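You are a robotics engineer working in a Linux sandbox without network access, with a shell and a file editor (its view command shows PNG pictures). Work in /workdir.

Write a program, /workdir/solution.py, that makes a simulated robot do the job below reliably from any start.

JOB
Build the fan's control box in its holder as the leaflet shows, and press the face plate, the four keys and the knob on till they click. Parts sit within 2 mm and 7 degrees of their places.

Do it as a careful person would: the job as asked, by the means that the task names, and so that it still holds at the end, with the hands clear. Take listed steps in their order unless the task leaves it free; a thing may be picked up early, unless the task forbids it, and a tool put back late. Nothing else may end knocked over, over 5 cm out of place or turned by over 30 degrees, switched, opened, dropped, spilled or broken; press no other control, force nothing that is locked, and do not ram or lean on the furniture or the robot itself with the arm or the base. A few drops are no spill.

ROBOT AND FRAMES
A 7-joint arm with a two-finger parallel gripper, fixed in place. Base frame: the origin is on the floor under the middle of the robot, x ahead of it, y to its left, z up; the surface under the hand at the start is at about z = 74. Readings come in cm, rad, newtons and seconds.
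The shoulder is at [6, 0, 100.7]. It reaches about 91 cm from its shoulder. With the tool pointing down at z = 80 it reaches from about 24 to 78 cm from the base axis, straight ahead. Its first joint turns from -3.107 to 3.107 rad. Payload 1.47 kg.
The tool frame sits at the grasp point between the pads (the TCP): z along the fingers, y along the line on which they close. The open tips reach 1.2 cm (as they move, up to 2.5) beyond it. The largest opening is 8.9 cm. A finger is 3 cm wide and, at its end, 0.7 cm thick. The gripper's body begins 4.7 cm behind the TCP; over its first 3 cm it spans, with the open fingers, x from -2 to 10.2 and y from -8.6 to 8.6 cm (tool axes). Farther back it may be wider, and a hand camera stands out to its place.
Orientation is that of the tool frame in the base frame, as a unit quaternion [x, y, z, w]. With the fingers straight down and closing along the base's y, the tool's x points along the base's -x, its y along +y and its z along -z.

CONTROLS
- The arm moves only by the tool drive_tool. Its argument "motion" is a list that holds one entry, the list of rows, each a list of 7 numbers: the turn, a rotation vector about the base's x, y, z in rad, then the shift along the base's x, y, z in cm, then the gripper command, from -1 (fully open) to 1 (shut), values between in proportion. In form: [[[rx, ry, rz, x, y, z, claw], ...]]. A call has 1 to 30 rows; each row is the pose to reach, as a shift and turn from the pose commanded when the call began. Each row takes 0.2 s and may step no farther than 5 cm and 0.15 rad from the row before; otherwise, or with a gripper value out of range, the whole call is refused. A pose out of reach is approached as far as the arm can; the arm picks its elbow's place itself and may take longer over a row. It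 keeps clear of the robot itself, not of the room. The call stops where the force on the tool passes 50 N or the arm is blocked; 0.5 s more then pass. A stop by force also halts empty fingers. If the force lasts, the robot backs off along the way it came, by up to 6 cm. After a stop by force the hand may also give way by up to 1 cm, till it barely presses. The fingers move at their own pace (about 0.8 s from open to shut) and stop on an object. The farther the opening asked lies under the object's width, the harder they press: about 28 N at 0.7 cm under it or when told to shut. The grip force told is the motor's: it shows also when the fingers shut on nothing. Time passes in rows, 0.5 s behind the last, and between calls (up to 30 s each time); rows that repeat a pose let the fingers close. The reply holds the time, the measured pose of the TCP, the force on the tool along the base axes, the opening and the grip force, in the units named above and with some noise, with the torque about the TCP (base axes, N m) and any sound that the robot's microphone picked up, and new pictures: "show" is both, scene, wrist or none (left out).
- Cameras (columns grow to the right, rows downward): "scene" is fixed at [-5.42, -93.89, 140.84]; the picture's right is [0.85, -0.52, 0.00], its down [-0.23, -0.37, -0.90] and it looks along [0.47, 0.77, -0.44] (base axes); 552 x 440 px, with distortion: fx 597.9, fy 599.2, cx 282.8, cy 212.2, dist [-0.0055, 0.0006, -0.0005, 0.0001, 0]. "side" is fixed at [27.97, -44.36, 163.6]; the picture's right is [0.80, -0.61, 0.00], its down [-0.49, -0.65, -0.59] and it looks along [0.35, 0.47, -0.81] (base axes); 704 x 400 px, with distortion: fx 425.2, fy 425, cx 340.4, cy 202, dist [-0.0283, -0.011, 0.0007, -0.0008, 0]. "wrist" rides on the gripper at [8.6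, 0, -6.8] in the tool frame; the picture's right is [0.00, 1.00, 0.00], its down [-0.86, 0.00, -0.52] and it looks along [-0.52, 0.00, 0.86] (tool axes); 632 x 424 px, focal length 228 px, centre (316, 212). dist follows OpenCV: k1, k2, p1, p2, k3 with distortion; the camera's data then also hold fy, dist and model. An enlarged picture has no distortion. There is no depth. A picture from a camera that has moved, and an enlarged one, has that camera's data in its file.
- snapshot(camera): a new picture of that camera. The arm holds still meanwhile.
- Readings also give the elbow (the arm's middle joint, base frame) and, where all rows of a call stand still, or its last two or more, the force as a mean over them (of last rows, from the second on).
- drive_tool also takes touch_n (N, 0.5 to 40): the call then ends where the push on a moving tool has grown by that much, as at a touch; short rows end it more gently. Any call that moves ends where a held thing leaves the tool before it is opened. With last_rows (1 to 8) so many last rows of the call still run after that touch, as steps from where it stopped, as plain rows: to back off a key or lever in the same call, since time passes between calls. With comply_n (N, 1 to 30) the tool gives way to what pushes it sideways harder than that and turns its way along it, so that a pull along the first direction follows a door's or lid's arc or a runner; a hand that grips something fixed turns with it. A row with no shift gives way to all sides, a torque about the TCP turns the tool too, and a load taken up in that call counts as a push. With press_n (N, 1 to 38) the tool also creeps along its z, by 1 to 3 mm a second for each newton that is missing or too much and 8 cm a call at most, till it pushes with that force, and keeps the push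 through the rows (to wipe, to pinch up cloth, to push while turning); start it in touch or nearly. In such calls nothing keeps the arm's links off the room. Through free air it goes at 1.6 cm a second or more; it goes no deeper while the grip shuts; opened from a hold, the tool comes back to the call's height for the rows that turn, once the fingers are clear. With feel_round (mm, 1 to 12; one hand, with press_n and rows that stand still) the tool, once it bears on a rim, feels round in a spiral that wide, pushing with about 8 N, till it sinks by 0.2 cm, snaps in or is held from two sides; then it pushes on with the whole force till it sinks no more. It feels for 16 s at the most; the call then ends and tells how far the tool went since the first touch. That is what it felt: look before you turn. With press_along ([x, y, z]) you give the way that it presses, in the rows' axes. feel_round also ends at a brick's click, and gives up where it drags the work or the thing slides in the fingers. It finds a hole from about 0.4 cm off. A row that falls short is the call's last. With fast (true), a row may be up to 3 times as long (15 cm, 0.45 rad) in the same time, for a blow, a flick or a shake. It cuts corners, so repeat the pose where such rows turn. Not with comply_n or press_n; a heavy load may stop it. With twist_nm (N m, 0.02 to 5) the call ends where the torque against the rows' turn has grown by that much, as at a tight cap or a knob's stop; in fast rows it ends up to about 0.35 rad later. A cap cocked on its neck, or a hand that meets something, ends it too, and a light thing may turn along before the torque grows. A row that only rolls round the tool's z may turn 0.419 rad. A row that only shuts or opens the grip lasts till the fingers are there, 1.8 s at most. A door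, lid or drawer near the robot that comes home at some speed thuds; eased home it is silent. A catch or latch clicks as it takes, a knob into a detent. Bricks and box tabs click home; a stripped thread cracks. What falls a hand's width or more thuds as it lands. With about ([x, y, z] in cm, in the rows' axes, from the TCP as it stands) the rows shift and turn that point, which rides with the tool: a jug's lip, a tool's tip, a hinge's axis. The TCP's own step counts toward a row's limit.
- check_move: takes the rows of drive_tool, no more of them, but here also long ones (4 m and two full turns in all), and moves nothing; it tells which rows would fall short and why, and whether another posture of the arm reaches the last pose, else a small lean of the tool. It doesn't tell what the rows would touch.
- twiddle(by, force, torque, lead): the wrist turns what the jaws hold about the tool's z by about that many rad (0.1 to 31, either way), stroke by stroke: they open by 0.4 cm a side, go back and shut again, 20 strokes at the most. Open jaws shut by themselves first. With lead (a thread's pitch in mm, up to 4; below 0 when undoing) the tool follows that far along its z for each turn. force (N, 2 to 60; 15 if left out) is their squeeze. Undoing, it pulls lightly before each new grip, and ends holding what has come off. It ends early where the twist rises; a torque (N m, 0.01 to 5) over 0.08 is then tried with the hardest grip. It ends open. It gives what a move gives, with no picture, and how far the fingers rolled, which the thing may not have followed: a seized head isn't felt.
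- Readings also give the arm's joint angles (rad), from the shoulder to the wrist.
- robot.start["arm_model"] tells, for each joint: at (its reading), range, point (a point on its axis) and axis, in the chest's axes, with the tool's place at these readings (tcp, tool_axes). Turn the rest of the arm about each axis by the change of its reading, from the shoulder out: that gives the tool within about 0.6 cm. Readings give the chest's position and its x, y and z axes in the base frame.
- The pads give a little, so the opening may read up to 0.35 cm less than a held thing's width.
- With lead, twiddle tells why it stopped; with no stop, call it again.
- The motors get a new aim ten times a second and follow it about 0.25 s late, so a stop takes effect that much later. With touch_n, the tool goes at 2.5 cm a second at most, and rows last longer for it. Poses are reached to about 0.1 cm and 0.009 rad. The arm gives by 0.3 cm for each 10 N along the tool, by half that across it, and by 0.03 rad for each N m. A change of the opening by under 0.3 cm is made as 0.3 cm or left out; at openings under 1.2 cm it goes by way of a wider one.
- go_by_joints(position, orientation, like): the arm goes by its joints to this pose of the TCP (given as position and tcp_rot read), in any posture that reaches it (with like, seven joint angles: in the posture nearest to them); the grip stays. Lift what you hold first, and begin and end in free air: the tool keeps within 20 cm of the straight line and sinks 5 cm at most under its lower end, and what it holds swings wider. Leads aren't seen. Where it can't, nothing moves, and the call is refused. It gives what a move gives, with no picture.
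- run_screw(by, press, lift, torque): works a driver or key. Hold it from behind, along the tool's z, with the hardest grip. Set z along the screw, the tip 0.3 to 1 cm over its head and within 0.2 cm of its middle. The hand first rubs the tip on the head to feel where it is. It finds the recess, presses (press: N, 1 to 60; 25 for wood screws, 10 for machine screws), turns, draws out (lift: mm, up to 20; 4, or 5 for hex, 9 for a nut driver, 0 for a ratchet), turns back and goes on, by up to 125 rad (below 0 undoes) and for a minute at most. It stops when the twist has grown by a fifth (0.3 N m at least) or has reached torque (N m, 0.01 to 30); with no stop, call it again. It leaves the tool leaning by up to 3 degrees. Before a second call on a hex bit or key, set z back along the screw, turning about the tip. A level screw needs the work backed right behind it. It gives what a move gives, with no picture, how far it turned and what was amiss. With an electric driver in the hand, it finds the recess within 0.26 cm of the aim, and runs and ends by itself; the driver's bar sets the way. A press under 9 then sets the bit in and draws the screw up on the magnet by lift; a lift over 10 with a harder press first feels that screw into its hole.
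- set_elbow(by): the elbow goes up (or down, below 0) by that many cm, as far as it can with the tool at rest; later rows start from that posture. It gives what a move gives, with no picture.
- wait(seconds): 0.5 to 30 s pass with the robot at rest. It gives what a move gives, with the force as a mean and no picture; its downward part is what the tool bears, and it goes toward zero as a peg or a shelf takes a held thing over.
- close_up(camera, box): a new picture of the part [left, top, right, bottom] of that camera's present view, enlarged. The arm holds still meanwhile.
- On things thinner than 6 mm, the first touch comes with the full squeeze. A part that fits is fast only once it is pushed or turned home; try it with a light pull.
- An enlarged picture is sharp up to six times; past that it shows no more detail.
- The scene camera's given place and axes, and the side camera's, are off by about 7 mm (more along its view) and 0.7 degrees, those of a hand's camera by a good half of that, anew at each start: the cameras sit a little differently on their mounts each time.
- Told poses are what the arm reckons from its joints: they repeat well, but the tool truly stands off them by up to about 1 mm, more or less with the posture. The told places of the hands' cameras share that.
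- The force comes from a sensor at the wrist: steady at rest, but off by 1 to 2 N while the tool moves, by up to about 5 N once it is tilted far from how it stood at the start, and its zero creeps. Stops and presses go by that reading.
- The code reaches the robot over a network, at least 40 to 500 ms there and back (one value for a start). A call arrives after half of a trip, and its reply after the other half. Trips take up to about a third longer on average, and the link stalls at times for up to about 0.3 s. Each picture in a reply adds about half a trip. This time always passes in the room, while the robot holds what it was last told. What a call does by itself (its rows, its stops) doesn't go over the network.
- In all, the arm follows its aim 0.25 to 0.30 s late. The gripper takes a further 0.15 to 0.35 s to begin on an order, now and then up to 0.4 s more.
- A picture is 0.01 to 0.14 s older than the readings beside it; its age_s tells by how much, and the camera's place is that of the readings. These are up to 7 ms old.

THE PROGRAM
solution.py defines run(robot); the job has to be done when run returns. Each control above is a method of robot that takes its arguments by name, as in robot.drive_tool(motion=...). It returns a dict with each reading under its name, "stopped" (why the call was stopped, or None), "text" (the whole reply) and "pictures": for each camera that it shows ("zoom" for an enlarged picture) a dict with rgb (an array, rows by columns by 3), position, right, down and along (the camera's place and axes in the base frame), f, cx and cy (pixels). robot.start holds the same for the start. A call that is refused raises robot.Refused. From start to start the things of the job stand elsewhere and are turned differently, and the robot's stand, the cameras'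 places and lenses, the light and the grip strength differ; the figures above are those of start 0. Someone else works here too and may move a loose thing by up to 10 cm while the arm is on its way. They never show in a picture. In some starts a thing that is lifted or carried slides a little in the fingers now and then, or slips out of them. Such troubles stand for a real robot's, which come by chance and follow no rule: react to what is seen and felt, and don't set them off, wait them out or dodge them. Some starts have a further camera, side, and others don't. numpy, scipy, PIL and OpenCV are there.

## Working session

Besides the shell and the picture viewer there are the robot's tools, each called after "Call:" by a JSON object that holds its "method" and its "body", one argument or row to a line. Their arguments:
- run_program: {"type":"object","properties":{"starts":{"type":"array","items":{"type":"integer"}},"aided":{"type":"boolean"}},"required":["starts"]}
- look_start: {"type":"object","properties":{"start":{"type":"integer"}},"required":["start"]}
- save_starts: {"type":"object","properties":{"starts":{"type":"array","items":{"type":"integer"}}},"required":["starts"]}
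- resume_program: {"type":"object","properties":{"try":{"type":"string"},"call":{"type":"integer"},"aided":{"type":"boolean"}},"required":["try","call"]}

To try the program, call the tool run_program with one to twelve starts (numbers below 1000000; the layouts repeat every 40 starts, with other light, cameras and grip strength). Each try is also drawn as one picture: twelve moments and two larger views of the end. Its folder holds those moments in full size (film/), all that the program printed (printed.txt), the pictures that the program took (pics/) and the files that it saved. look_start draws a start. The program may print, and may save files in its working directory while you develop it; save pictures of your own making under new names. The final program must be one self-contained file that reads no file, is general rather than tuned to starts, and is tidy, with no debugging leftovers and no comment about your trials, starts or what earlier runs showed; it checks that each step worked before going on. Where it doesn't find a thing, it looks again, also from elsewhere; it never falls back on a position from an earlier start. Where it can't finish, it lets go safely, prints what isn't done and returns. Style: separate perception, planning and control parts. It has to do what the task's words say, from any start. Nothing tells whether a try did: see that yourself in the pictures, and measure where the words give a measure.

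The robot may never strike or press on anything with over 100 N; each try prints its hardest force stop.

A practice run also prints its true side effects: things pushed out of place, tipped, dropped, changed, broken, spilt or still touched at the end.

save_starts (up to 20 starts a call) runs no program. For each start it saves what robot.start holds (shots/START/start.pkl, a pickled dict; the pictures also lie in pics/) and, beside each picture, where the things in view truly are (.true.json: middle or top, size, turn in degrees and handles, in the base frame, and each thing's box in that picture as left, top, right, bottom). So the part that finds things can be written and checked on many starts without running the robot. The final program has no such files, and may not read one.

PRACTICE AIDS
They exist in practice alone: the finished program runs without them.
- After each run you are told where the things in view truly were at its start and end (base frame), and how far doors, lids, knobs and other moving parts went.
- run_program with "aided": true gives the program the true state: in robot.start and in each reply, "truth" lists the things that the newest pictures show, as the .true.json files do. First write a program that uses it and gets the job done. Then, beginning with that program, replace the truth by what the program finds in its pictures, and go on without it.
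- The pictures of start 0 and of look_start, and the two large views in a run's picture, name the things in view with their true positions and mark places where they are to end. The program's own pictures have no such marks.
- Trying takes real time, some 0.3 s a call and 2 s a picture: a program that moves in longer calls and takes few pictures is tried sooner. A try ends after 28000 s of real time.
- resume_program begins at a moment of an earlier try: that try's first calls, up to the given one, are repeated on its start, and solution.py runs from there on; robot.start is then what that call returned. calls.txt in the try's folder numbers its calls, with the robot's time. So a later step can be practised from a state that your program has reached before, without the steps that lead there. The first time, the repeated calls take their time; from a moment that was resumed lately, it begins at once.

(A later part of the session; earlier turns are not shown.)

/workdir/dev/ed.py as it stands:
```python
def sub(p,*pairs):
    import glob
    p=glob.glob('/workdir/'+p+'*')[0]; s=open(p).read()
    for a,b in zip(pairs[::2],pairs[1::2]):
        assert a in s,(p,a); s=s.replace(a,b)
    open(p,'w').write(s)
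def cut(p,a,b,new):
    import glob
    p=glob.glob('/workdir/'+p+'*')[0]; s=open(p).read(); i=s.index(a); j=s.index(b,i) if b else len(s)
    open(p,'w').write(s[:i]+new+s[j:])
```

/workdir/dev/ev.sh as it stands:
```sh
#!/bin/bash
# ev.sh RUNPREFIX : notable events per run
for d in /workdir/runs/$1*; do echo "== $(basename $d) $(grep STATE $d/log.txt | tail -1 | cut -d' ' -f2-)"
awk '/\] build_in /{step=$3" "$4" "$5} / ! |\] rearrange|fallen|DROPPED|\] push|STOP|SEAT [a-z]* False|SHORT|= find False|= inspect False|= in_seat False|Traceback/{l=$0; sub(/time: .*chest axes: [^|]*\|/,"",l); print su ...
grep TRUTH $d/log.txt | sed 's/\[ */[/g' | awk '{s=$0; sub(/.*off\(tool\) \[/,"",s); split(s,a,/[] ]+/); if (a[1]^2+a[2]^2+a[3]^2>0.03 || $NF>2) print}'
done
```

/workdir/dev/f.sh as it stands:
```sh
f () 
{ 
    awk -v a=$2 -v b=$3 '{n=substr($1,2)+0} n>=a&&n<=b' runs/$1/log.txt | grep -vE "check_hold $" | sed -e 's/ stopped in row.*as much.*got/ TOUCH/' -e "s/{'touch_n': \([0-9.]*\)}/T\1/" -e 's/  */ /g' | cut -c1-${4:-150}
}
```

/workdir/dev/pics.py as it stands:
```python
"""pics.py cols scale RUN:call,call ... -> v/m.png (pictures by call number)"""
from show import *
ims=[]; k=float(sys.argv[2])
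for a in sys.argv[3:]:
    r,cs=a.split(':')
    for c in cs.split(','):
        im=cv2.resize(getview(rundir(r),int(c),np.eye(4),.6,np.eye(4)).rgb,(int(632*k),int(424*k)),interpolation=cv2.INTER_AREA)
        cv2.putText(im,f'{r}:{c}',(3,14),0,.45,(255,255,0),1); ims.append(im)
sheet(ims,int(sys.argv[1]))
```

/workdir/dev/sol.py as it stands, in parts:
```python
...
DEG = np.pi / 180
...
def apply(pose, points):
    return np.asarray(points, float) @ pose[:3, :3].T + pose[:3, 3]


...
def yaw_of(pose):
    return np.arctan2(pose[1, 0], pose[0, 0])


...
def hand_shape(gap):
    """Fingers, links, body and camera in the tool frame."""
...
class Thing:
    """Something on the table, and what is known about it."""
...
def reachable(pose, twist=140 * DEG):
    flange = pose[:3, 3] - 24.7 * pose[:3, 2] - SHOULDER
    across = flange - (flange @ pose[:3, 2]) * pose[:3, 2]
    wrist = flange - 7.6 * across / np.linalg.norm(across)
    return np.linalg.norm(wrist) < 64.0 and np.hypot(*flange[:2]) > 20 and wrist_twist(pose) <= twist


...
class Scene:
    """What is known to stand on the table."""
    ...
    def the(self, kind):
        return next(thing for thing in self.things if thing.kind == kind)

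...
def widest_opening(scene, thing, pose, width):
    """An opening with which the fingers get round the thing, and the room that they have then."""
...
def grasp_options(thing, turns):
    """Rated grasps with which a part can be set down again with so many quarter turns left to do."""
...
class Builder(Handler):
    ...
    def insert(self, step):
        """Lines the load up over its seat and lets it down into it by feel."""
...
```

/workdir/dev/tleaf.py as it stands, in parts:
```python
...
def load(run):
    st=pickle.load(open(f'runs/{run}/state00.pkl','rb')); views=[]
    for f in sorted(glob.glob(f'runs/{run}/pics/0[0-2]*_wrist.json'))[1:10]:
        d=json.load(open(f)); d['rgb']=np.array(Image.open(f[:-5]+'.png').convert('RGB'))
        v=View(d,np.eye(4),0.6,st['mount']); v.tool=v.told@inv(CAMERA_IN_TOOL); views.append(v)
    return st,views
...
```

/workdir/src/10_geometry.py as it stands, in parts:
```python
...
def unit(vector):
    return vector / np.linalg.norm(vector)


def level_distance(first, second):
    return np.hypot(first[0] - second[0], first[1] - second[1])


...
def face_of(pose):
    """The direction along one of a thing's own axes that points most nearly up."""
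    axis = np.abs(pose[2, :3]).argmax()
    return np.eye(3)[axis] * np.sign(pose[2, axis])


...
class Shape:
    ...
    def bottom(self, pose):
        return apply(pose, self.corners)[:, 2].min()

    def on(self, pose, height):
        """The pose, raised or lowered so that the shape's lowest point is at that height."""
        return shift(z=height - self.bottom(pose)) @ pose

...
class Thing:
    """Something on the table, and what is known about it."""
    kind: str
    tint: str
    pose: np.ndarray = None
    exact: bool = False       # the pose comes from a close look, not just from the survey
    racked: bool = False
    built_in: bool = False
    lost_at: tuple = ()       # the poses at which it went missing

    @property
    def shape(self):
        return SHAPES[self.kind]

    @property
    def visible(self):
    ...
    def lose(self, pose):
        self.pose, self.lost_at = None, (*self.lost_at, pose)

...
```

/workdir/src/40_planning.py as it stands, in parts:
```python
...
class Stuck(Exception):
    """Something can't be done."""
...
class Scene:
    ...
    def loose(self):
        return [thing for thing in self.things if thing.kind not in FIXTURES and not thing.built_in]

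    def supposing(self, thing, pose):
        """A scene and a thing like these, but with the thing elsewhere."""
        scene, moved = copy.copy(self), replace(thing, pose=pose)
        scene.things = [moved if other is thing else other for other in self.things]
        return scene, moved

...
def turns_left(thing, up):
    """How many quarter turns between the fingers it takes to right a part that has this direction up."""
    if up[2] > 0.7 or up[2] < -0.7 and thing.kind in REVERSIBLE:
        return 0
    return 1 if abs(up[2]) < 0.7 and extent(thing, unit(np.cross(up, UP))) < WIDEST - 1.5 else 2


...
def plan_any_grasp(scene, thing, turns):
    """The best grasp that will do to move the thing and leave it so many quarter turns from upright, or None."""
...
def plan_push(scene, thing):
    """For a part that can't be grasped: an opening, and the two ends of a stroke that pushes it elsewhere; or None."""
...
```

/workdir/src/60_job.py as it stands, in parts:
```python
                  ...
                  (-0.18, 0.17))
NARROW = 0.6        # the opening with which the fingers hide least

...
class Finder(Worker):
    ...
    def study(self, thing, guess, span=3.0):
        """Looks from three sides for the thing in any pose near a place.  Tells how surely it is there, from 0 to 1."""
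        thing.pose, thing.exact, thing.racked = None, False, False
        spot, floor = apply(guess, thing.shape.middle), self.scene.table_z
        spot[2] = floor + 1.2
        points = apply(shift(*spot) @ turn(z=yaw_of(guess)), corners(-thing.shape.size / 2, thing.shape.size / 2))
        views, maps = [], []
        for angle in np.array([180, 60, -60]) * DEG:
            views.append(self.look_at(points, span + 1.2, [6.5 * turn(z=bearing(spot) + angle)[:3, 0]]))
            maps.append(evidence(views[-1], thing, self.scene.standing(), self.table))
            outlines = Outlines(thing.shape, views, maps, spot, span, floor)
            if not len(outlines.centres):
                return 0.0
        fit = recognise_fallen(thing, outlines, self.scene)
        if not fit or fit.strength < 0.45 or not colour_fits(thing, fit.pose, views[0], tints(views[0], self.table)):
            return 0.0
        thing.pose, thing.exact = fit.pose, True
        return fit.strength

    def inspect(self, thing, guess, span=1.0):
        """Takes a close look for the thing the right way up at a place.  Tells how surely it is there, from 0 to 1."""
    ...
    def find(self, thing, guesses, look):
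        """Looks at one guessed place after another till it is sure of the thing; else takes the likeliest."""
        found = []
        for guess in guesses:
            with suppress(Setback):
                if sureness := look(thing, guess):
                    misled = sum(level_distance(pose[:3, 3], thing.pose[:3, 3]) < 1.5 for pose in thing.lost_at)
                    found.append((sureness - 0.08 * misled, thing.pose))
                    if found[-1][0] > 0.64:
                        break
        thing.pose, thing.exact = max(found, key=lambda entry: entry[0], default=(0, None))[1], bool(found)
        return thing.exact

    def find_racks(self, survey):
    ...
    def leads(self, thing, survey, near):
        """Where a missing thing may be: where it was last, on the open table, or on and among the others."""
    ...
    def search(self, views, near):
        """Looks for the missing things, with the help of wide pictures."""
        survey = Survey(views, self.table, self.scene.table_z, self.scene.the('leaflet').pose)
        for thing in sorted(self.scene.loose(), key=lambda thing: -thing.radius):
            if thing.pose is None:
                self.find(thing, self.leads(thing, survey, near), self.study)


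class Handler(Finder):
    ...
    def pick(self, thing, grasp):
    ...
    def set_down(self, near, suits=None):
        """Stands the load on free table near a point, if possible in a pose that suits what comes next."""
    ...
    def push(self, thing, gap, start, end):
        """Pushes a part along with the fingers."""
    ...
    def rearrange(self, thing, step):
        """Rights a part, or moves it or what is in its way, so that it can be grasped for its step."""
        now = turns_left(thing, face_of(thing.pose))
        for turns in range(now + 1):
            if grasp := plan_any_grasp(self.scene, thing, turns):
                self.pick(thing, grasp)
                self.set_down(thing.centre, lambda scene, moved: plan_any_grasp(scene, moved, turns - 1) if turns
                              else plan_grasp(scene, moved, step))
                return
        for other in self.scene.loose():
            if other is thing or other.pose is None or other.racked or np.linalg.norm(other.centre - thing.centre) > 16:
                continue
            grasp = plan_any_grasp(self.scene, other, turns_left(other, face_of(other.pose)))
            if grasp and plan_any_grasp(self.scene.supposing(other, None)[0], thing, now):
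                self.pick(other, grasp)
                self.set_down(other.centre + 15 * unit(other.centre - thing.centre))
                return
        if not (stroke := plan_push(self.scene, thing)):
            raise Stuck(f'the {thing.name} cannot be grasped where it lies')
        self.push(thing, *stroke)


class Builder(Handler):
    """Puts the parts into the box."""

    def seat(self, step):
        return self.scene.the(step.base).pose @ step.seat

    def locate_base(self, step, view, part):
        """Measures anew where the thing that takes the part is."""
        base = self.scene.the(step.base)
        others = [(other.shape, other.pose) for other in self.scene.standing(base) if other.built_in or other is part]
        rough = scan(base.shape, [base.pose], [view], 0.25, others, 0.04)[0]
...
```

```bash
cd /workdir; for s in 0 10 12 13 14 16; do echo $s $(grep -c DROPPED runs/029_start$s/log.txt) $(grep -c "Slipped it slipped" runs/029_start$s/log.txt); done; dev/ev.sh 029_start14 60;  dev/ev.sh 029_start16 90
```

```text
0 11 0
10 5 0
12 8 6
13 7 2
14 4 0
16 8 0
== 029_start14 STATE 18 call 911 cpu 381 t 1939.0 MB 437
[50]   fit#199 fallen timer c[58.3  6.7 76. ] up[0. 0. 1.] s0.72 true[0.  0.1 0.1] tilt 0 <>
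[147] rearrange stem black stem x-4.2 <black stem x-4.2>
[192] rearrange stem black stem x-6.6 <black stem x-6.6>
[249]    DROPPED 1 [73.73, 8.46, 83.24] <steel bar x-3.0>
[249]  ! insert Slipped dropped on purpose <steel bar x-3.0>
[266]   fit#410 fallen timer c[58.3  6.7 76. ] up[0. 0. 1.] s0.70 true[0.  0.1 0.1] tilt 0 <steel bar x-3.0>
[272]   fit#465 fallen bar c[75.5  6.  74.1] up[ 0. -0.  1.] s0.85 true[0.  0.2 0.1] tilt 0 <steel bar x-3.0>
[342]    DROPPED 10 [55.9, 9.74, 84.73] <orange contact x-1.8>
[342]  ! insert Slipped dropped on purpose <orange contact x-1.8>
[363]   fit#572 fallen contact c[59.5  3.6 74.5] up[-1. -0.  0.] s0.60 true[0.  0.  0.1] tilt 90 <orange contact x-1.8>
[373]   fallen None [369, 371, 373] <orange contact x-1.8>
[379]   fallen None [375, 377, 379] <orange contact x-1.8>
[385]   fallen None [381, 383, 385] <orange contact x-1.8>
[408] rearrange contact orange contact x-4.2 <orange contact x-4.2>
[432]   fit#756 fallen contact c[57.1  0.  74.4] up[ 1.  0. -0.] s0.67 true[-0.  -0.   0.2] tilt 90 <orange contact x-4.2>
[432] rearrange contact orange contact x-4.2 <orange contact x-4.2>
[487]    DROPPED 3 [70.21, -18.03, 84.63] <yellow rail x-3.0>
[487]  ! insert Slipped dropped on purpose <yellow rail x-3.0>
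[506]   fit#892 fallen lamp c[ 71.6 -22.6  74.3] up[0. 1. 0.] s0.35 true[1.7 9.5 0.2] tilt 90 <yellow rail x-3.0>
[514]   fit#932 fallen rail c[ 71.1 -16.   74.8] up[0.05 0.8  0.6 ] s0.25 true[-0.1 -3.9 -0.6] tilt  <yellow rail x-3.0>
[520]   fit#1033 fallen rail c[ 70.9 -20.   74.2] up[ 0.  1. -0.] s0.84 true[ 0.1  0.1 -0. ] tilt 90 <yellow rail x-3.0>
[526]   fit#1142 fallen lamp c[ 73.3 -13.2  74.5] up[-0.  1. -0.] s0.81 true[-0.   0.1  0. ] tilt 90 <yellow rail x-3.0>
[526] rearrange rail yellow rail x-3.0 <yellow rail x-3.0>
[526]  ! rearrange Stuck the rail cannot be grasped where it lies <yellow rail x-3.0>
[526]  ! build_in Stuck the rail cannot be grasped where it lies <yellow rail x-3.0>
[549] rearrange lamp orange lamp x2.5 <orange lamp x2.5>
[631] rearrange blue key blue key x0.6 <blue key x0.6>
[639]  ! pick Setback the blue key is not where it was <blue key x0.6>
[639]  ! rearrange Setback the blue key is not where it was <blue key x0.6>
[656]   fit#1287 fallen blue key c[83.8 28.3 74.7] up[-0.  0.  1.] s0.81 true[-17.7 -13.8   2.7] til <blue key x0.6>
[656] rearrange blue key blue key x0.6 <blue key x0.6>
[706] rearrange yellow key yellow key x-1.8 <yellow key x-1.8>
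[816]    DROPPED 8 [56.92, -2.2, 83.66] <black knob x5.8>
[816]  ! insert Slipped dropped on purpose <black knob x5.8>
[829]   fit#1438 fallen knob c[57.4 -4.8 74.7] up[ 0. -0. -1.] s0.92 None <black knob x5.8>
[829] rearrange knob black knob x5.8 <black knob x5.8>
[855]   fit#1552 fallen knob c[56.3 -7.4 75.6] up[-0.  1. -0.] s0.59 None <black knob x5.8>
[855] rearrange knob black knob x5.8 <black knob x5.8>
[311]    TRUTH copper speed contact off(tool) [0.11 -0.   -0.19] yaw -90.0 tilt 0
[314]    TRUTH copper speed contact off(tool) [0.11 -0.02 -0.18] yaw -90.0 tilt 0
[323]    TRUTH copper speed contact off(tool) [0.07 -0.11 -0.13] yaw -90.0 tilt 1
[422]    TRUTH copper speed contact off(tool) [0.04 -0.01 -0.12] yaw -113.0 tilt 90
[722]    TRUTH yellow push key off(tool) [0.04 -0.11 -0.06] yaw -119.0 tilt 3
== 029_start16 STATE 18 call 1274 cpu 655 t 2903.2 MB 402
[82]    DROPPED 6 [48.42, 30.63, 83.86] <cream case x0.0>
[82]  ! insert Slipped dropped on purpose <cream case x0.0>
[97]   fit#247 fallen case c[46.3 35.3 74.8] up[-0. -0. -1.] s0.60 true[-0.5  1.4  0. ] tilt 0 <cream case x0.0>
[103]   fit#410 fallen case c[45.8 36.6 74.8] up[0. 0. 1.] s0.83 true[-0.   0.1 -0. ] tilt 0 <cream case x0.0>
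[164]    DROPPED 3 [61.08, 19.68, 85.13] <black stem x-1.8>
[164]  ! insert Slipped dropped on purpose <black stem x-1.8>
[165]    SEAT stem False [ 0.04 -0.24  0.  ] 0.49 <black stem x-1.8>
[169]    SEAT stem False [ 0.28 -0.04  0.  ] 0.8 <black stem x-1.8>
[169]  = in_seat False <black stem x-1.8>
[184]   fit#502 fallen stem c[59.6 17.  76.8] up[-1. -0. -0.] s0.83 true[-0.1  0.  -0. ] tilt 90 <black stem x-1.8>
[207] rearrange stem black stem x-4.2 <black stem x-4.2>
[231]   fit#565 fallen stem c[52.6 20.6 74.5] up[1. 0. 0.] s1.00 true[ 0.   0.1 -0. ] tilt 90 <black stem x-4.2>
[231] rearrange stem black stem x-4.2 <black stem x-4.2>
[277] rearrange stem black stem x-6.6 <black stem x-6.6>
[334]    DROPPED 10 [68.0, 20.87, 83.6] <steel bar x-3.0>
[334]  ! insert Slipped dropped on purpose <steel bar x-3.0>
[347]   fit#660 fallen bar c[68.1 21.2 74.3] up[-0.  0.  1.] s0.89 true[ 0.   0.  -0.1] tilt 0 <steel bar x-3.0>
[347] rearrange bar steel bar x-3.0 <steel bar x-3.0>
[406]    DROPPED 1 [59.5, 5.1, 84.41] <orange contact x0.6>
[406]  ! insert Slipped dropped on purpose <orange contact x0.6>
[433]   fit#764 fallen contact c[63.5 -0.1 75.7] up[ 1.  0. -0.] s0.87 true[-0.1  0.1 -0. ] tilt 90 <orange contact x0.6>
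[456] rearrange contact orange contact x-1.8 <orange contact x-1.8>
[486]  ! pick Setback the contact is not where it was <orange contact x-1.8>
[499]   fit#848 fallen contact c[51.5 -0.1 76.9] up[ 1.    0.03 -0.02] s0.85 true[-0.   0.1  0. ] ti <orange contact x-1.8>
[510]  ! pick Setback the contact is not where it was <orange contact x-1.8>
[523]   fit#912 fallen contact c[51.4 -0.1 76.9] up[ 1.    0.01 -0.01] s0.81 true[0.1 0.1 0. ] tilt  <orange contact x-1.8>
[531]   fallen None [527, 529, 531] <orange contact x-1.8>
[549]   fallen None [545, 547, 549] <orange contact x-1.8>
[553]  = find False <orange contact x-1.8>
[553] rearrange contact orange contact x-1.8 <orange contact x-1.8>
[569]  ! set_down Setback something is in the way <orange contact x-1.8>
[569]  ! rearrange Setback something is in the way <orange contact x-1.8>
[597]   fit#1026 fallen contact c[47.9  0.  74.7] up[-1. -0.  0.] s0.87 true[-0.1  0.1 -0.1] tilt 90 <orange contact x-1.8>
[609]    DROPPED 4 [51.58, 6.85, 84.53] <orange contact x-1.8>
[609]  ! insert Slipped dropped on purpose <orange contact x-1.8>
[624]   fit#1135 fallen contact c[51.8  1.  75.2] up[0. 0. 1.] s0.96 true[-0.   0.1 -0.1] tilt 0 <orange contact x-1.8>
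[647] rearrange contact orange contact x-4.2 <orange contact x-4.2>
[706]    DROPPED 6 [65.26, -0.85, 84.8] <yellow rail x-3.0>
[706]  ! insert Slipped dropped on purpose <yellow rail x-3.0>
[723]   fit#1255 fallen yellow key c[67.8 -8.9 74.8] up[-0.35 -0.03  0.94] s0.53 true[12.1  6.7  0.4 <yellow rail x-3.0>
[729]   fallen None [725, 727, 729] <yellow rail x-3.0>
[735]   fallen None [731, 733, 735] <yellow rail x-3.0>
[743]   fallen None [739, 741, 743] <yellow rail x-3.0>
[749]   fallen None [745, 747, 749] <yellow rail x-3.0>
[755]   fallen None [751, 753, 755] <yellow rail x-3.0>
[761]   fallen None [757, 759, 761] <yellow rail x-3.0>
[761]  = find False <yellow rail x-3.0>
[788]   fallen None [782, 786, 788] <yellow rail x-3.0>
[794]   fallen None [790, 792, 794] <yellow rail x-3.0>
[800]   fallen None [796, 798, 800] <yellow rail x-3.0>
[806]   fallen None [802, 804, 806] <yellow rail x-3.0>
[812]   fallen None [808, 810, 812] <yellow rail x-3.0>
[818]   fallen None [814, 816, 818] <yellow rail x-3.0>
[818]  = find False <yellow rail x-3.0>
[818]  ! build_in Stuck the rail was not found <yellow rail x-3.0>
[853]    DROPPED 2 [66.65, -15.65, 85.53] <orange lamp x2.5>
[853]  ! insert Slipped dropped on purpose <orange lamp x2.5>
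[866]   fit#1538 fallen yellow key c[68.2 -5.8 75. ] up[ 0.25 -0.15  0.96] s0.43 true[11.7  3.6  0.2 <orange lamp x2.5>
[872]   fit#1609 fallen rail c[68.1 -6.4 74.2] up[ 0. -1.  0.] s0.84 true[-0.   0.1  0. ] tilt 90 <orange lamp x2.5>
[882]   fit#1718 fallen lamp c[ 71.8 -16.7  74.5] up[-0.  1.  0.] s0.83 true[-0.   0.1 -0. ] tilt 90 <orange lamp x2.5>
[888]   fit#1787 fallen yellow key c[79.9 -2.3 75.3] up[0.01 0.94 0.33] s0.75 true[-0.   0.1 -0.1] t <orange lamp x2.5>
[888] rearrange lamp orange lamp x2.5 <orange lamp x2.5>
[915]   fit#1883 fallen lamp c[ 63.6 -25.8  74.4] up[-0.  1.  0.] s0.82 true[-0.   0.1  0.1] tilt 90 <orange lamp x2.5>
[915] rearrange lamp orange lamp x2.5 <orange lamp x2.5>
[915]  ! rearrange Stuck the lamp cannot be grasped where it lies <orange lamp x2.5>
[915]  ! build_in Stuck the lamp cannot be grasped where it lies <orange lamp x2.5>
[915] rearrange plate grey plate x0.0 <grey plate x0.0>
[994] rearrange yellow key yellow key x-1.8 <yellow key x-1.8>
[1018]   fit#2006 fallen yellow key c[50.6 -0.1 75.3] up[0.02 0.95 0.32] s0.89 true[ 0.   0.1 -0.1]  <yellow key x-1.8>
[1018] rearrange yellow key yellow key x-1.8 <yellow key x-1.8>
[1079]    DROPPED 1 [50.17, 11.56, 83.54] <white key x-4.2>
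[1079]  ! insert Slipped dropped on purpose <white key x-4.2>
[1092]   fit#2117 fallen white key c[52.1 14.5 74.8] up[-0. -0. -1.] s0.79 true[-0.1  0.1 -0.1] tilt <white key x-4.2>
[1092] rearrange white key white key x-4.2 <white key x-4.2>
[1122]   fit#2227 fallen white key c[52.1 13.2 75.3] up[-0.  1.  0.] s0.80 true[-0.  0. -0.] tilt 90 <white key x-4.2>
[1122] rearrange white key white key x-4.2 <white key x-4.2>
[1173] rearrange red key red key x-6.6 <red key x-6.6>
[1221] rearrange knob black knob x5.8 <black knob x5.8>
[221]    TRUTH black key stem off(tool) [-0.13  0.02  0.14] yaw 0.0 tilt 91
[472]    TRUTH copper speed contact off(tool) [0.37 -0.03 -0.68] yaw 180.0 tilt 1
[572]    TRUTH copper speed contact off(tool) [0.35  0.02 -0.33] yaw 0.0 tilt 175
[904]    TRUTH orange pilot lamp off(tool) [0.03 0.07 0.09] yaw 150.0 tilt 90
[1008]    TRUTH yellow push key off(tool) [0.05 0.06 0.03] yaw 90.0 tilt 91
[1110]    TRUTH white push key off(tool) [0.   -0.05  0.12] yaw -150.0 tilt 90
[1158]    TRUTH white push key off(tool) [-0.02  0.04 -0.01] yaw 90.0 tilt 3
[1161]    TRUTH white push key off(tool) [-0.07 -0.01  0.02] yaw 90.0 tilt 3
[1187]    TRUTH red push key off(tool) [0.07 -0.07  0.05] yaw -180.0 tilt 3
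```

```bash
cd /workdir; . dev/f.sh; f 029_start16 706 762 130; f 029_start16 888 916 170 | grep -v drive; python3 dev/pics.py 3 0.8 029_start16:719,725,911 029_start14:516,518,522
```

```text
[706] DROPPED 6 [65.26, -0.85, 84.8]
[706] ! insert Slipped dropped on purpose
[707] drive 1 [65.26, -0.82, 84.8] F [0.9, -0.1, 0.7] gap 0.6 
[713] recheck 
[713] look_again blue key
[713] inspect blue key (72.337,-3.422,74.022|167.50)
[715] fit#1171 recognise blue key (72.336,-3.353,74.022|168.86) s0.83/0.83
[715] = inspect 0.8284480510939257
[715] = look_again 0.8284480510939257
[715] look_again yellow key
[715] inspect yellow key (70.290,-8.765,74.022|-11.88)
[717] recognise None last #1178
[717] = inspect 0.0
[717] study yellow key (70.290,-8.765,74.022|-11.88)
[723] fit#1255 fallen yellow key c[67.8 -8.9 74.8] up[-0.35 -0.03 0.94] s0.53 true[12.1 6.7 0.4] tilt 70
[723] = study 0.5261219205492623
[723] = look_again 0.5261219205492623
[723] search 
[723] find rail 
[723] study rail (69.203,-4.122,80.679|-39.76 t0.0,0.1)
[729] fallen None [725, 727, 729]
[729] = study 0.0
[729] study rail (66.87,-6.05,74.22| up[0. 1. 0.] z[ 0.98 -0.17 0. ])
[735] fallen None [731, 733, 735]
[735] = study 0.0
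[735] study rail (71.500,8.500,74.022|85.00)
[737] = study 0.0
[737] study rail (81.42,-4.25,74.22| up[0. 1. 0.] z[0.5 0.87 0. ])
[743] fallen None [739, 741, 743]
[743] = study 0.0
[743] study rail (79.60,-5.25,74.22| up[0. 1. 0.] z[ 1. -0. 0.])
[749] fallen None [745, 747, 749]
[749] = study 0.0
[749] study rail (79.76,-3.13,74.22| up[0. 1. 0.] z[0.64 0.77 0. ])
[755] fallen None [751, 753, 755]
[755] = study 0.0
[755] study rail (77.500,-1.500,74.022|155.00)
[761] fallen None [757, 759, 761]
[761] = study 0.0
[761] = find False
[762] drive 1 [73.57, -7.02, 86.98] F [1.4, 0.4, 0.9] gap 0.6 
[762] overview
[888] fit#1787 fallen yellow key c[79.9 -2.3 75.3] up[0.01 0.94 0.33] s0.75 true[-0. 0.1 -0.1] tilt 70
[888] = study 0.7516932109659743
[888] = find True
[888] rearrange lamp orange lamp x2.5
[888] pick lamp grasp(0.00,2.07,2.34| up[-1. 0. 0.] z[0. 1. 0.]) w0.9 o2.3 up[0. 1. 0.] True
[889] look_over lamp (72.339,-16.281,76.583|-141.93)
[891] fit#1788 look_over lamp v[891] (70.52,-17.71,74.51| up[-0. 1. 0.] z[0.79 0.62 0. ]) s0.79/0.79
[894] fit#1789 pinpoint lamp v[891, 894] (70.50,-17.67,74.44| up[-0. 1. 0.02] z[0.79 0.62 0.02]) s0.81/0.84
[894] fit#1790 pinpoint lamp v[891, 894] (70.49,-17.67,74.51| up[-0. 1. 0.] z[0.79 0.62 0. ]) s0.79/0.81
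[894] = look_over True
[894] lower_round lamp grasp(0.00,2.07,2.34| up[-1. 0. 0.] z[0. 1. 0.]) w0.9 o2.3 up[0. 1. 0.] True
[898] = lower_round True
[900] fit#1791 pick lamp v[900] (2.34,-0.04,-2.00| up[0. 1. 0.] z[-1. 0. 0.]) s0.67/0.66
[901] set_down 
[904] TRUTH orange pilot lamp off(tool) [0.03 0.07 0.09] yaw 150.0 tilt 90
[904] fit#1792 follow_slide lamp v[904] (2.38,-0.06,-2.09| up[0. 1. 0.02] z[-1. 0. 0.02]) s0.85/0.85
[908] look_again lamp
[908] study lamp (62.75,-27.13,74.48| up[-0. 1. 0.] z[0.5 0.86 0. ])
[915] fit#1883 fallen lamp c[ 63.6 -25.8 74.4] up[-0. 1. 0.] s0.82 true[-0. 0.1 0.1] tilt 90
[915] = study 0.8202437916575032
[915] = look_again 0.8202437916575032
[915] rearrange lamp orange lamp x2.5
[915] ! rearrange Stuck the lamp cannot be grasped where it lies
[915] ! build_in Stuck the lamp cannot be grasped where it lies
[915] STATE 12 call 915 cpu 574 t 2154.3 MB 363
[915] build_in grey plate x0.0
[915] rearrange plate grey plate x0.0
[915] pick plate grasp(-1.397,0.000,2.297|180.00 t-0.0,-5.0) w5.8 o7.2 up[0. 0. 1.] True
[916] look_over plate (61.013,47.438,76.318|-98.55 t4.9,-0.7)
```

View /workdir/v/m.png

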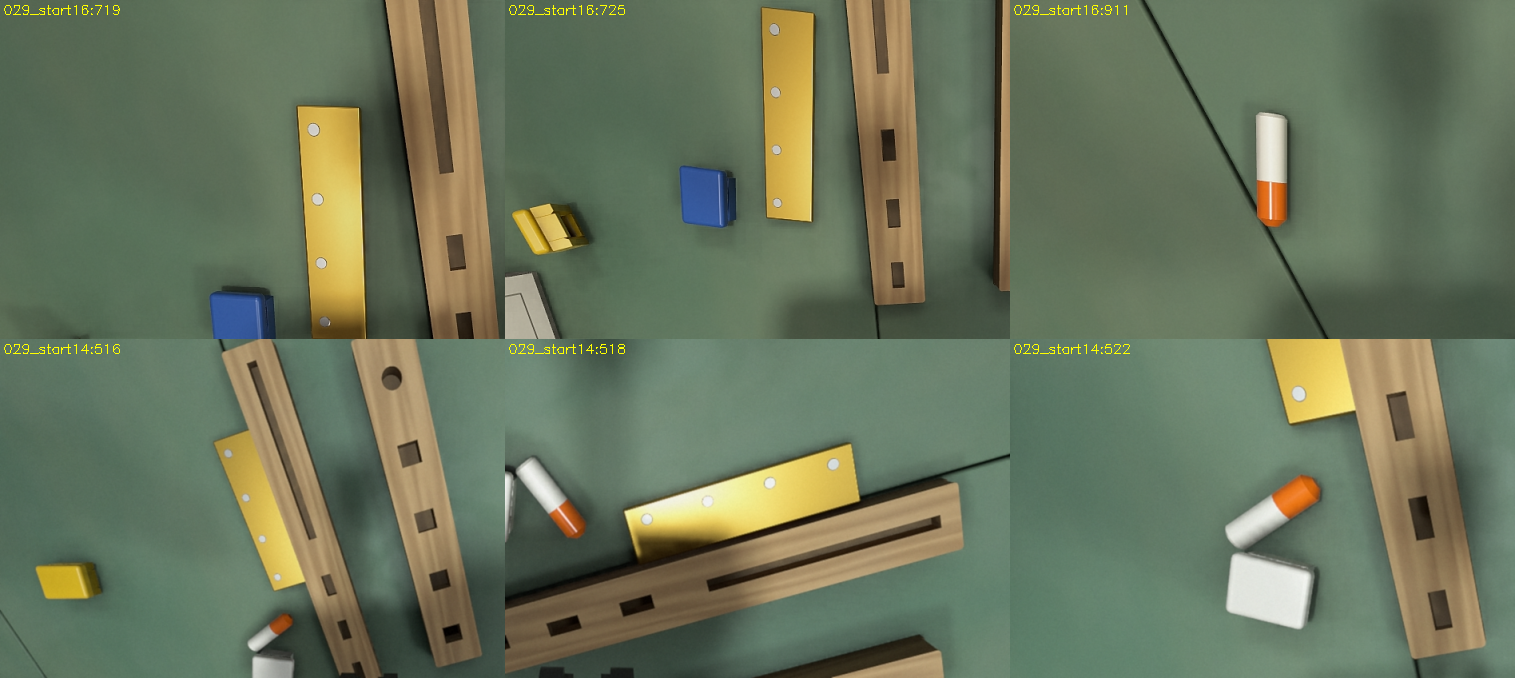

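```bash
cd /workdir; cat > /tmp/l.py <<'E'
import sys,pickle,time; sys.path.insert(0,'dev')
from sol import *
np.set_printoptions(suppress=True,precision=2,linewidth=200)
st=pickle.load(open('runs/029_start16/state12.pkl','rb'))
sc=Scene(st['z']); sc.top=st['top']; sc.things=[Thing(**t) for t in st['things']]
for t in sc.things:
    if t.pose is not None and not t.built_in: print(t.name, t.centre, round(yaw_of(t.pose)/DEG), t.exact)
thing=sc.the('lamp'); print(thing.pose)
for k in range(2):
    g=grasp_options(thing,k); print(k,len(g))
    for gr in g[:200:25]:
        pose=thing.pose@gr.tool
        print(reachable(pose), widest_opening(sc,thing,pose,gr.width), apply(pose, hand_shape(2.3).body)[:,2].min()-sc.table_z)
E
python3 /tmp/l.py
```

```text
leaflet [90.   20.57 87.27] -92 False
holder [61.02 17.91 74.91] -90 True
contact rack [63.51 -7.61 74.57] -90 True
spare rack [57.03 -7.11 74.82] 90 True
rail [68.1  -6.37 74.17] -99 True
plate [61.22 48.82 74.87] 81 True
knob [77.8  32.66 74.77] 4 True
blue key [72.34 -3.35 74.76] 169 True
yellow key [79.92 -2.29 75.25] 101 True
white key [49.67 11.14 74.76] 140 True
red key [75.48  6.94 74.76] 126 True
lamp [ 63.64 -25.76  74.43] 149 True
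block [72.56  9.41 74.46] 90 True
[[ -0.86  -0.     0.51  62.78]
 [  0.51  -0.     0.86 -27.22]
 [ -0.     1.     0.    74.43]
 [  0.     0.     0.     1.  ]]
0 6
True (np.float64(1.6), -1.0) -0.008803939417887818
1 286
True (np.float64(1.6), -1.0) -0.0122246998735136
True (np.float64(1.6), -1.0) -0.012194173825264443
True (np.float64(1.6), -1.0) -0.012102828002085175
True (np.float64(1.6), -1.0) -0.012102828002085175
True (np.float64(1.6), -1.0) -0.011740915402910446
True (np.float64(1.6), -1.0) -0.011951357600906931
True (np.float64(1.6), -1.0) -0.011149958607177268
True (np.float64(1.6), -1.0) -0.011149958607177268
```

```bash
cd /workdir; python3 - <<'E'
import sys; sys.path.insert(0,'dev')
from ed import *
sub('src/10_geometry.py', """    racked: bool = False
    built_in""", """    doubtful: bool = False    # it fits the pictures so poorly that it may be something else
    racked: bool = False
    built_in""")
sub('src/60_job.py', """        thing.pose, thing.exact = fit.pose, True
        return fit.strength

    def inspect""", """        thing.pose = thing.shape.on(fit.pose, max(thing.shape.bottom(fit.pose), floor))
        thing.exact, thing.doubtful = True, fit.strength < SURE
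        return fit.strength

    def inspect""",
"""            thing.pose, thing.exact = fit.pose, True
            return fit.strength
""", """            thing.pose, thing.exact, thing.doubtful = fit.pose, True, False
            return fit.strength
""",
"""                    found.append((sureness - 0.08 * misled, thing.pose))
                    if found[-1][0] > 0.64:
                        break
        thing.pose, thing.exact = max(found, key=lambda entry: entry[0], default=(0, None))[1], bool(found)
        return thing.exact
""", """                    found.append((sureness - 0.08 * misled, thing.pose, thing.doubtful))
                    if found[-1][0] > SURE:
                        break
        _, thing.pose, thing.doubtful = max(found, key=lambda entry: entry[0], default=(0, None, False))
        thing.exact = bool(found)
        return thing.exact
""",
"""        for thing in sorted(self.scene.loose(), key=lambda thing: -thing.radius):
            if thing.pose is None:
                self.find(thing, self.leads(thing, survey, near), self.study)
""", """        things = sorted(self.scene.loose(), key=lambda thing: -thing.radius)
        if any(thing.pose is None for thing in things):
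            for thing in things:
                if thing.doubtful and thing.pose is not None:
                    thing.lose(thing.pose)
        for thing in things:
            if thing.pose is None:
                self.find(thing, self.leads(thing, survey, near), self.study)
""",
"NARROW = 0.6 ", "SURE = 0.64         # the strength of a fit from which on a thing counts as recognised\nNARROW = 0.6 ")
cut('src/60_job.py', "        for other in self.scene.loose():\n            if other is thing or", "\n\nclass Builder", '''        stroke = plan_push(self.scene, thing)
        for other in self.scene.neighbours(thing):
            grasp = plan_any_grasp(self.scene, other, turns_left(other, face_of(other.pose)))
            if grasp and (not stroke or plan_any_grasp(self.scene.supposing(other, None)[0], thing, now)):
                self.pick(other, grasp)
                self.set_down(other.centre + 15 * unit(other.centre - thing.centre))
                return
        if not stroke:
            raise Stuck(f'the {thing.name} cannot be grasped where it lies')
        self.push(thing, *stroke)
''')
sub('src/40_planning.py', """    def supposing(self""", """    def neighbours(self, thing):
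        \"\"\"The loose things on the table that may be in the way of the hand at this one, nearest first.\"\"\"
        def apart(other):
            return level_distance(other.centre, thing.centre) - other.radius - thing.radius

        others = [other for other in self.loose() if other is not thing and other.pose is not None and not other.racked]
        return sorted((other for other in others if apart(other) < 9), key=apart)

    def supposing(self""")
E
dev/build.sh; grep -n "class Builder" -B16 src/60_job.py | head -30; dev/ev.sh 029_start12 130 | grep -vE "rearrange [a-z ]*x|! insert Slipped dropped" | cut -c1-125
```

```text
360-                self.pick(thing, grasp)
361-                self.set_down(thing.centre, lambda scene, moved: plan_any_grasp(scene, moved, turns - 1) if turns
362-                              else plan_grasp(scene, moved, step))
363-                return
364-        stroke = plan_push(self.scene, thing)
365-        for other in self.scene.neighbours(thing):
366-            grasp = plan_any_grasp(self.scene, other, turns_left(other, face_of(other.pose)))
367-            if grasp and (not stroke or plan_any_grasp(self.scene.supposing(other, None)[0], thing, now)):
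368-                self.pick(other, grasp)
369-                self.set_down(other.centre + 15 * unit(other.centre - thing.centre))
370-                return
371-        if not stroke:
372-            raise Stuck(f'the {thing.name} cannot be grasped where it lies')
373-        self.push(thing, *stroke)
374-
375-
376:class Builder(Handler):
== 029_start12 STATE 18 call 1314 cpu 616 t 3370.8 MB 419
[85]    STOP  stopped in row 6: the held thing left the tool; the commanded pose is now the measured <cream case x0.0>
[85]  ! insert Slipped it slipped out of the fingers <cream case x0.0>
[88]    SEAT case False [-0.08 -0.12  0.  ] 0.38 <cream case x0.0>
[90]    SEAT case False [-0.44  0.08  0.  ] 0.38 <cream case x0.0>
[90]  = in_seat False <cream case x0.0>
[107]   fit#279 fallen case c[48.8 22.7 75.3] up[-0.    0.18  0.98] s0.80 true[ 0.1 -0.1  0. ] tilt  <cream case x0.0>
[189]    DROPPED 2 [61.82, 15.78, 85.42] <black stem x-4.2>
[204]   fit#367 fallen stem c[62.9 15.2 74.4] up[-1.  0.  0.] s0.97 true[ 0.1 -0.1  0.1] tilt 90 <black stem x-4.2>
[262]    DROPPED 4 [47.79, 23.32, 85.44] <black stem x-6.6>
[277]   fit#442 fallen stem c[49.4 16.9 74.6] up[-0.03  1.    0.  ] s0.99 true[ 0.1 -0.1 -0.1] tilt  <black stem x-6.6>
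[382]    DROPPED 8 [47.02, 22.62, 84.7] <orange contact x-1.8>
[397]   fit#579 fallen contact c[49.8 17.3 74.5] up[ 1. -0.  0.] s0.78 true[ 0.1 -0.1  0.1] tilt 90 <orange contact x-1.8>
[446]   fit#682 fallen contact c[47.1 18.4 74.5] up[ 1.  0. -0.] s0.82 true[ 0.1 -0.1  0.1] tilt 90 <orange contact x-4.2>
[456]  ! pick Setback the contact is not where it was <orange contact x-4.2>
[456]  ! rearrange Setback the contact is not where it was <orange contact x-4.2>
[472]   fit#776 fallen contact c[47.1 18.4 74.5] up[ 1. -0.  0.] s0.80 true[ 0.1 -0.1  0.1] tilt 90 <orange contact x-4.2>
[482]  ! pick Setback the contact is not where it was <orange contact x-4.2>
[482]  ! rearrange Setback the contact is not where it was <orange contact x-4.2>
[495]   fit#876 fallen contact c[47.1 18.4 74.5] up[ 1. -0.  0.] s0.78 true[ 0.1 -0.1  0.1] tilt 90 <orange contact x-4.2>
[505]  ! pick Setback the contact is not where it was <orange contact x-4.2>
[505]  ! rearrange Setback the contact is not where it was <orange contact x-4.2>
[519]   fit#976 fallen contact c[47.1 18.4 74.5] up[ 1.  0. -0.] s0.80 true[ 0.1 -0.1  0.1] tilt 90 <orange contact x-4.2>
[555]    DROPPED 5 [52.97, 27.25, 84.14] <orange contact x-4.2>
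[570]    DROPPED 1 [59.07, -0.29, 84.52] <yellow rail x-3.0>
[583]   fit#1083 fallen rail c[59.6 -7.2 75.3] up[0. 1. 0.] s0.80 true[ 0.1 -0.   0. ] tilt 90 <yellow rail x-3.0>
[595]    STOP  heard: thud | stopped in row 13: the held thing left the tool; the commanded pose is  <yellow rail x-3.0>
[595]  ! set_down Slipped it slipped out of the fingers <yellow rail x-3.0>
[595]  ! rearrange Slipped it slipped out of the fingers <yellow rail x-3.0>
[612]   fit#1204 fallen rail c[69.1 -8.2 74.1] up[ 0.  1. -0.] s0.78 true[ 0.  -0.1  0.1] tilt 90 <yellow rail x-3.0>
[641]   fit#1286 fallen rail c[65.4 -8.4 74.5] up[-0.  1. -0.] s0.26 true[-1.9 -0.1  0.3] tilt 90 <yellow rail x-3.0>
[641]  ! set_down Setback the rail did not stay where it was put <yellow rail x-3.0>
[641]  ! rearrange Setback the rail did not stay where it was put <yellow rail x-3.0>
[654]   fit#1363 fallen rail c[65.5 -8.4 74.5] up[-0. -1.  0.] s0.26 true[-2.  -0.1  0.3] tilt 90 <yellow rail x-3.0>
[660]   fit#1445 fallen rail c[63.4 -8.4 74.8] up[-0.14  0.98  0.16] s0.78 true[ 0.1 -0.1 -0. ] tilt <yellow rail x-3.0>
[689]   fit#1518 fallen rail c[ 63.8 -11.8  74.7] up[-0.   -0.9  -0.43] s0.25 true[ 2.  -3.3 -0.5] t <yellow rail x-3.0>
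[689]  ! set_down Setback the rail did not stay where it was put <yellow rail x-3.0>
[689]  ! rearrange Setback the rail did not stay where it was put <yellow rail x-3.0>
[706]   fit#1597 fallen rail c[ 65.8 -15.   74.1] up[0. 1. 0.] s0.71 true[-0.  -0.1  0.1] tilt 90 <yellow rail x-3.0>
[735]   fallen None [731, 733, 735] <yellow rail x-3.0>
[735]  ! set_down Setback the rail did not stay where it was put <yellow rail x-3.0>
[735]  ! rearrange Setback the rail did not stay where it was put <yellow rail x-3.0>
[750]   fit#1710 fallen red key c[ 64.2 -15.5  74.7] up[0. 0. 1.] s0.29 true[-11.9  -7.   -0. ] tilt <yellow rail x-3.0>
[758]   fit#1819 fallen rail c[ 61.8 -15.4  74.1] up[-0. -1. -0.] s0.74 true[ 0.  -0.1  0.1] tilt 90 <yellow rail x-3.0>
[764]   fit#1908 fallen red key c[ 52.3 -22.4  74.7] up[-0.  0.  1.] s0.82 true[ 0.  -0.1 -0. ] tilt <yellow rail x-3.0>
[790]   fit#1996 fallen rail c[ 63.8 -16.4  74.2] up[-0.  1. -0.] s0.83 true[ 0.  -0.1  0. ] tilt 90 <yellow rail x-3.0>
[819]   fit#2110 fallen rail c[ 63.6 -16.4  78.4] up[ 1. -0.  0.] s0.83 true[ 0.1  0.  -0. ] tilt 90 <yellow rail x-3.0>
[888]   fit#2221 fallen timer c[54.3 40.5 76. ] up[-0.  0.  1.] s0.71 true[ 0.1 -0.   0.1] tilt 0 <metal timer x5.8>
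[923]    DROPPED 3 [43.76, -6.9, 85.43] <orange lamp x2.5>
[938]   fit#2312 fallen lamp c[ 43.1 -13.3  75.7] up[0. 0. 1.] s0.92 true[ 0. -0.  0.] tilt 0 <orange lamp x2.5>
[973]    STOP  stopped in row 12: the held thing left the tool; the commanded pose is now the measur <grey plate x0.0>
[973]  ! set_down Slipped it slipped out of the fingers <grey plate x0.0>
[973]  ! rearrange Slipped it slipped out of the fingers <grey plate x0.0>
[986]   fit#2487 fallen plate c[51.6 49.6 74.8] up[ 0. -0.  1.] s0.84 true[ 0.1 -0.1 -0. ] tilt 0 <grey plate x0.0>
[1109]    STOP  stopped in row 8: the held thing left the tool; the commanded pose is now the measur <white key x-4.2>
[1109]  ! insert Slipped it slipped out of the fingers <white key x-4.2>
[1122]   fit#2623 fallen white key c[64.5  6.1 75.3] up[-0.92 -0.02  0.39] s0.30 true[-0.1 -0.7 -0.6 <white key x-4.2>
[1128]   fit#2716 fallen white key c[64.3  5.5 74.7] up[-0.08  0.03  1.  ] s0.84 true[ 0.1 -0.1 -0.  <white key x-4.2>
[1140]    DROPPED 0 [64.82, 5.5, 83.52] <white key x-4.2>
[1153]   fit#2813 fallen white key c[64.5  6.2 74.7] up[0.07 0.02 1.  ] s0.83 true[ 0.1 -0.   0. ] t <white key x-4.2>
[1193]    DROPPED 10 [50.99, 1.52, 83.72] <red key x-6.6>
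[1208]   fit#2929 fallen red key c[45.2 -8.7 74.8] up[ 0. -0. -1.] s0.80 true[  7.1 -13.8   1.1] til <red key x-6.6>
[1235]   fit#3011 fallen red key c[44.2 -8.  75.1] up[ 0.01 -0.95  0.31] s0.80 true[ 0.  -0.1  0.1]  <red key x-6.6>
[84]    TRUTH cream switch case off(tool) [0.04 0.02 0.28] yaw -90.0 tilt 0
[291]    TRUTH black key stem off(tool) [-0.03  0.02  0.25] yaw -179.0 tilt 179
[312]    TRUTH black key stem off(tool) [0.09  0.09 -0.04] yaw -90.0 tilt 179
[315]    TRUTH black key stem off(tool) [0.14  0.01 -0.06] yaw -89.0 tilt 180
[360]    TRUTH copper speed contact off(tool) [0.18  0.05 -0.1 ] yaw -92.0 tilt 0
[363]    TRUTH copper speed contact off(tool) [0.2   0.07 -0.08] yaw -91.0 tilt 0
[436]    TRUTH copper speed contact off(tool) [0.1  -0.01 -0.12] yaw -36.0 tilt 90
[535]    TRUTH copper speed contact off(tool) [0.37  0.03 -0.42] yaw -90.0 tilt 1
[554]    TRUTH copper speed contact off(tool) [0.18  0.01 -0.03] yaw -90.0 tilt 0
[629]    TRUTH brass contact rail off(tool) [-0.04 -0.   -0.04] yaw -83.0 tilt 89
[677]    TRUTH brass contact rail off(tool) [0.38  0.05 -0.08] yaw 86.0 tilt 90
[723]    TRUTH brass contact rail off(tool) [-0.09  0.02 -0.05] yaw 111.0 tilt 90
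[780]    TRUTH brass contact rail off(tool) [0.11 -0.01 -0.09] yaw -150.0 tilt 90
[807]    TRUTH brass contact rail off(tool) [-0.03 -0.01 -0.05] yaw -155.0 tilt 90
[852]    TRUTH brass contact rail off(tool) [-0.04  0.08 -0.58] yaw 90.0 tilt 5
[855]    TRUTH brass contact rail off(tool) [-0.06  0.08 -0.55] yaw 90.0 tilt 5
[1225]    TRUTH red push key off(tool) [-0.06 -0.04  0.17] yaw -60.0 tilt 87
[1249]    TRUTH red push key off(tool) [0.2   0.07 -0.05] yaw -90.0 tilt 1
```

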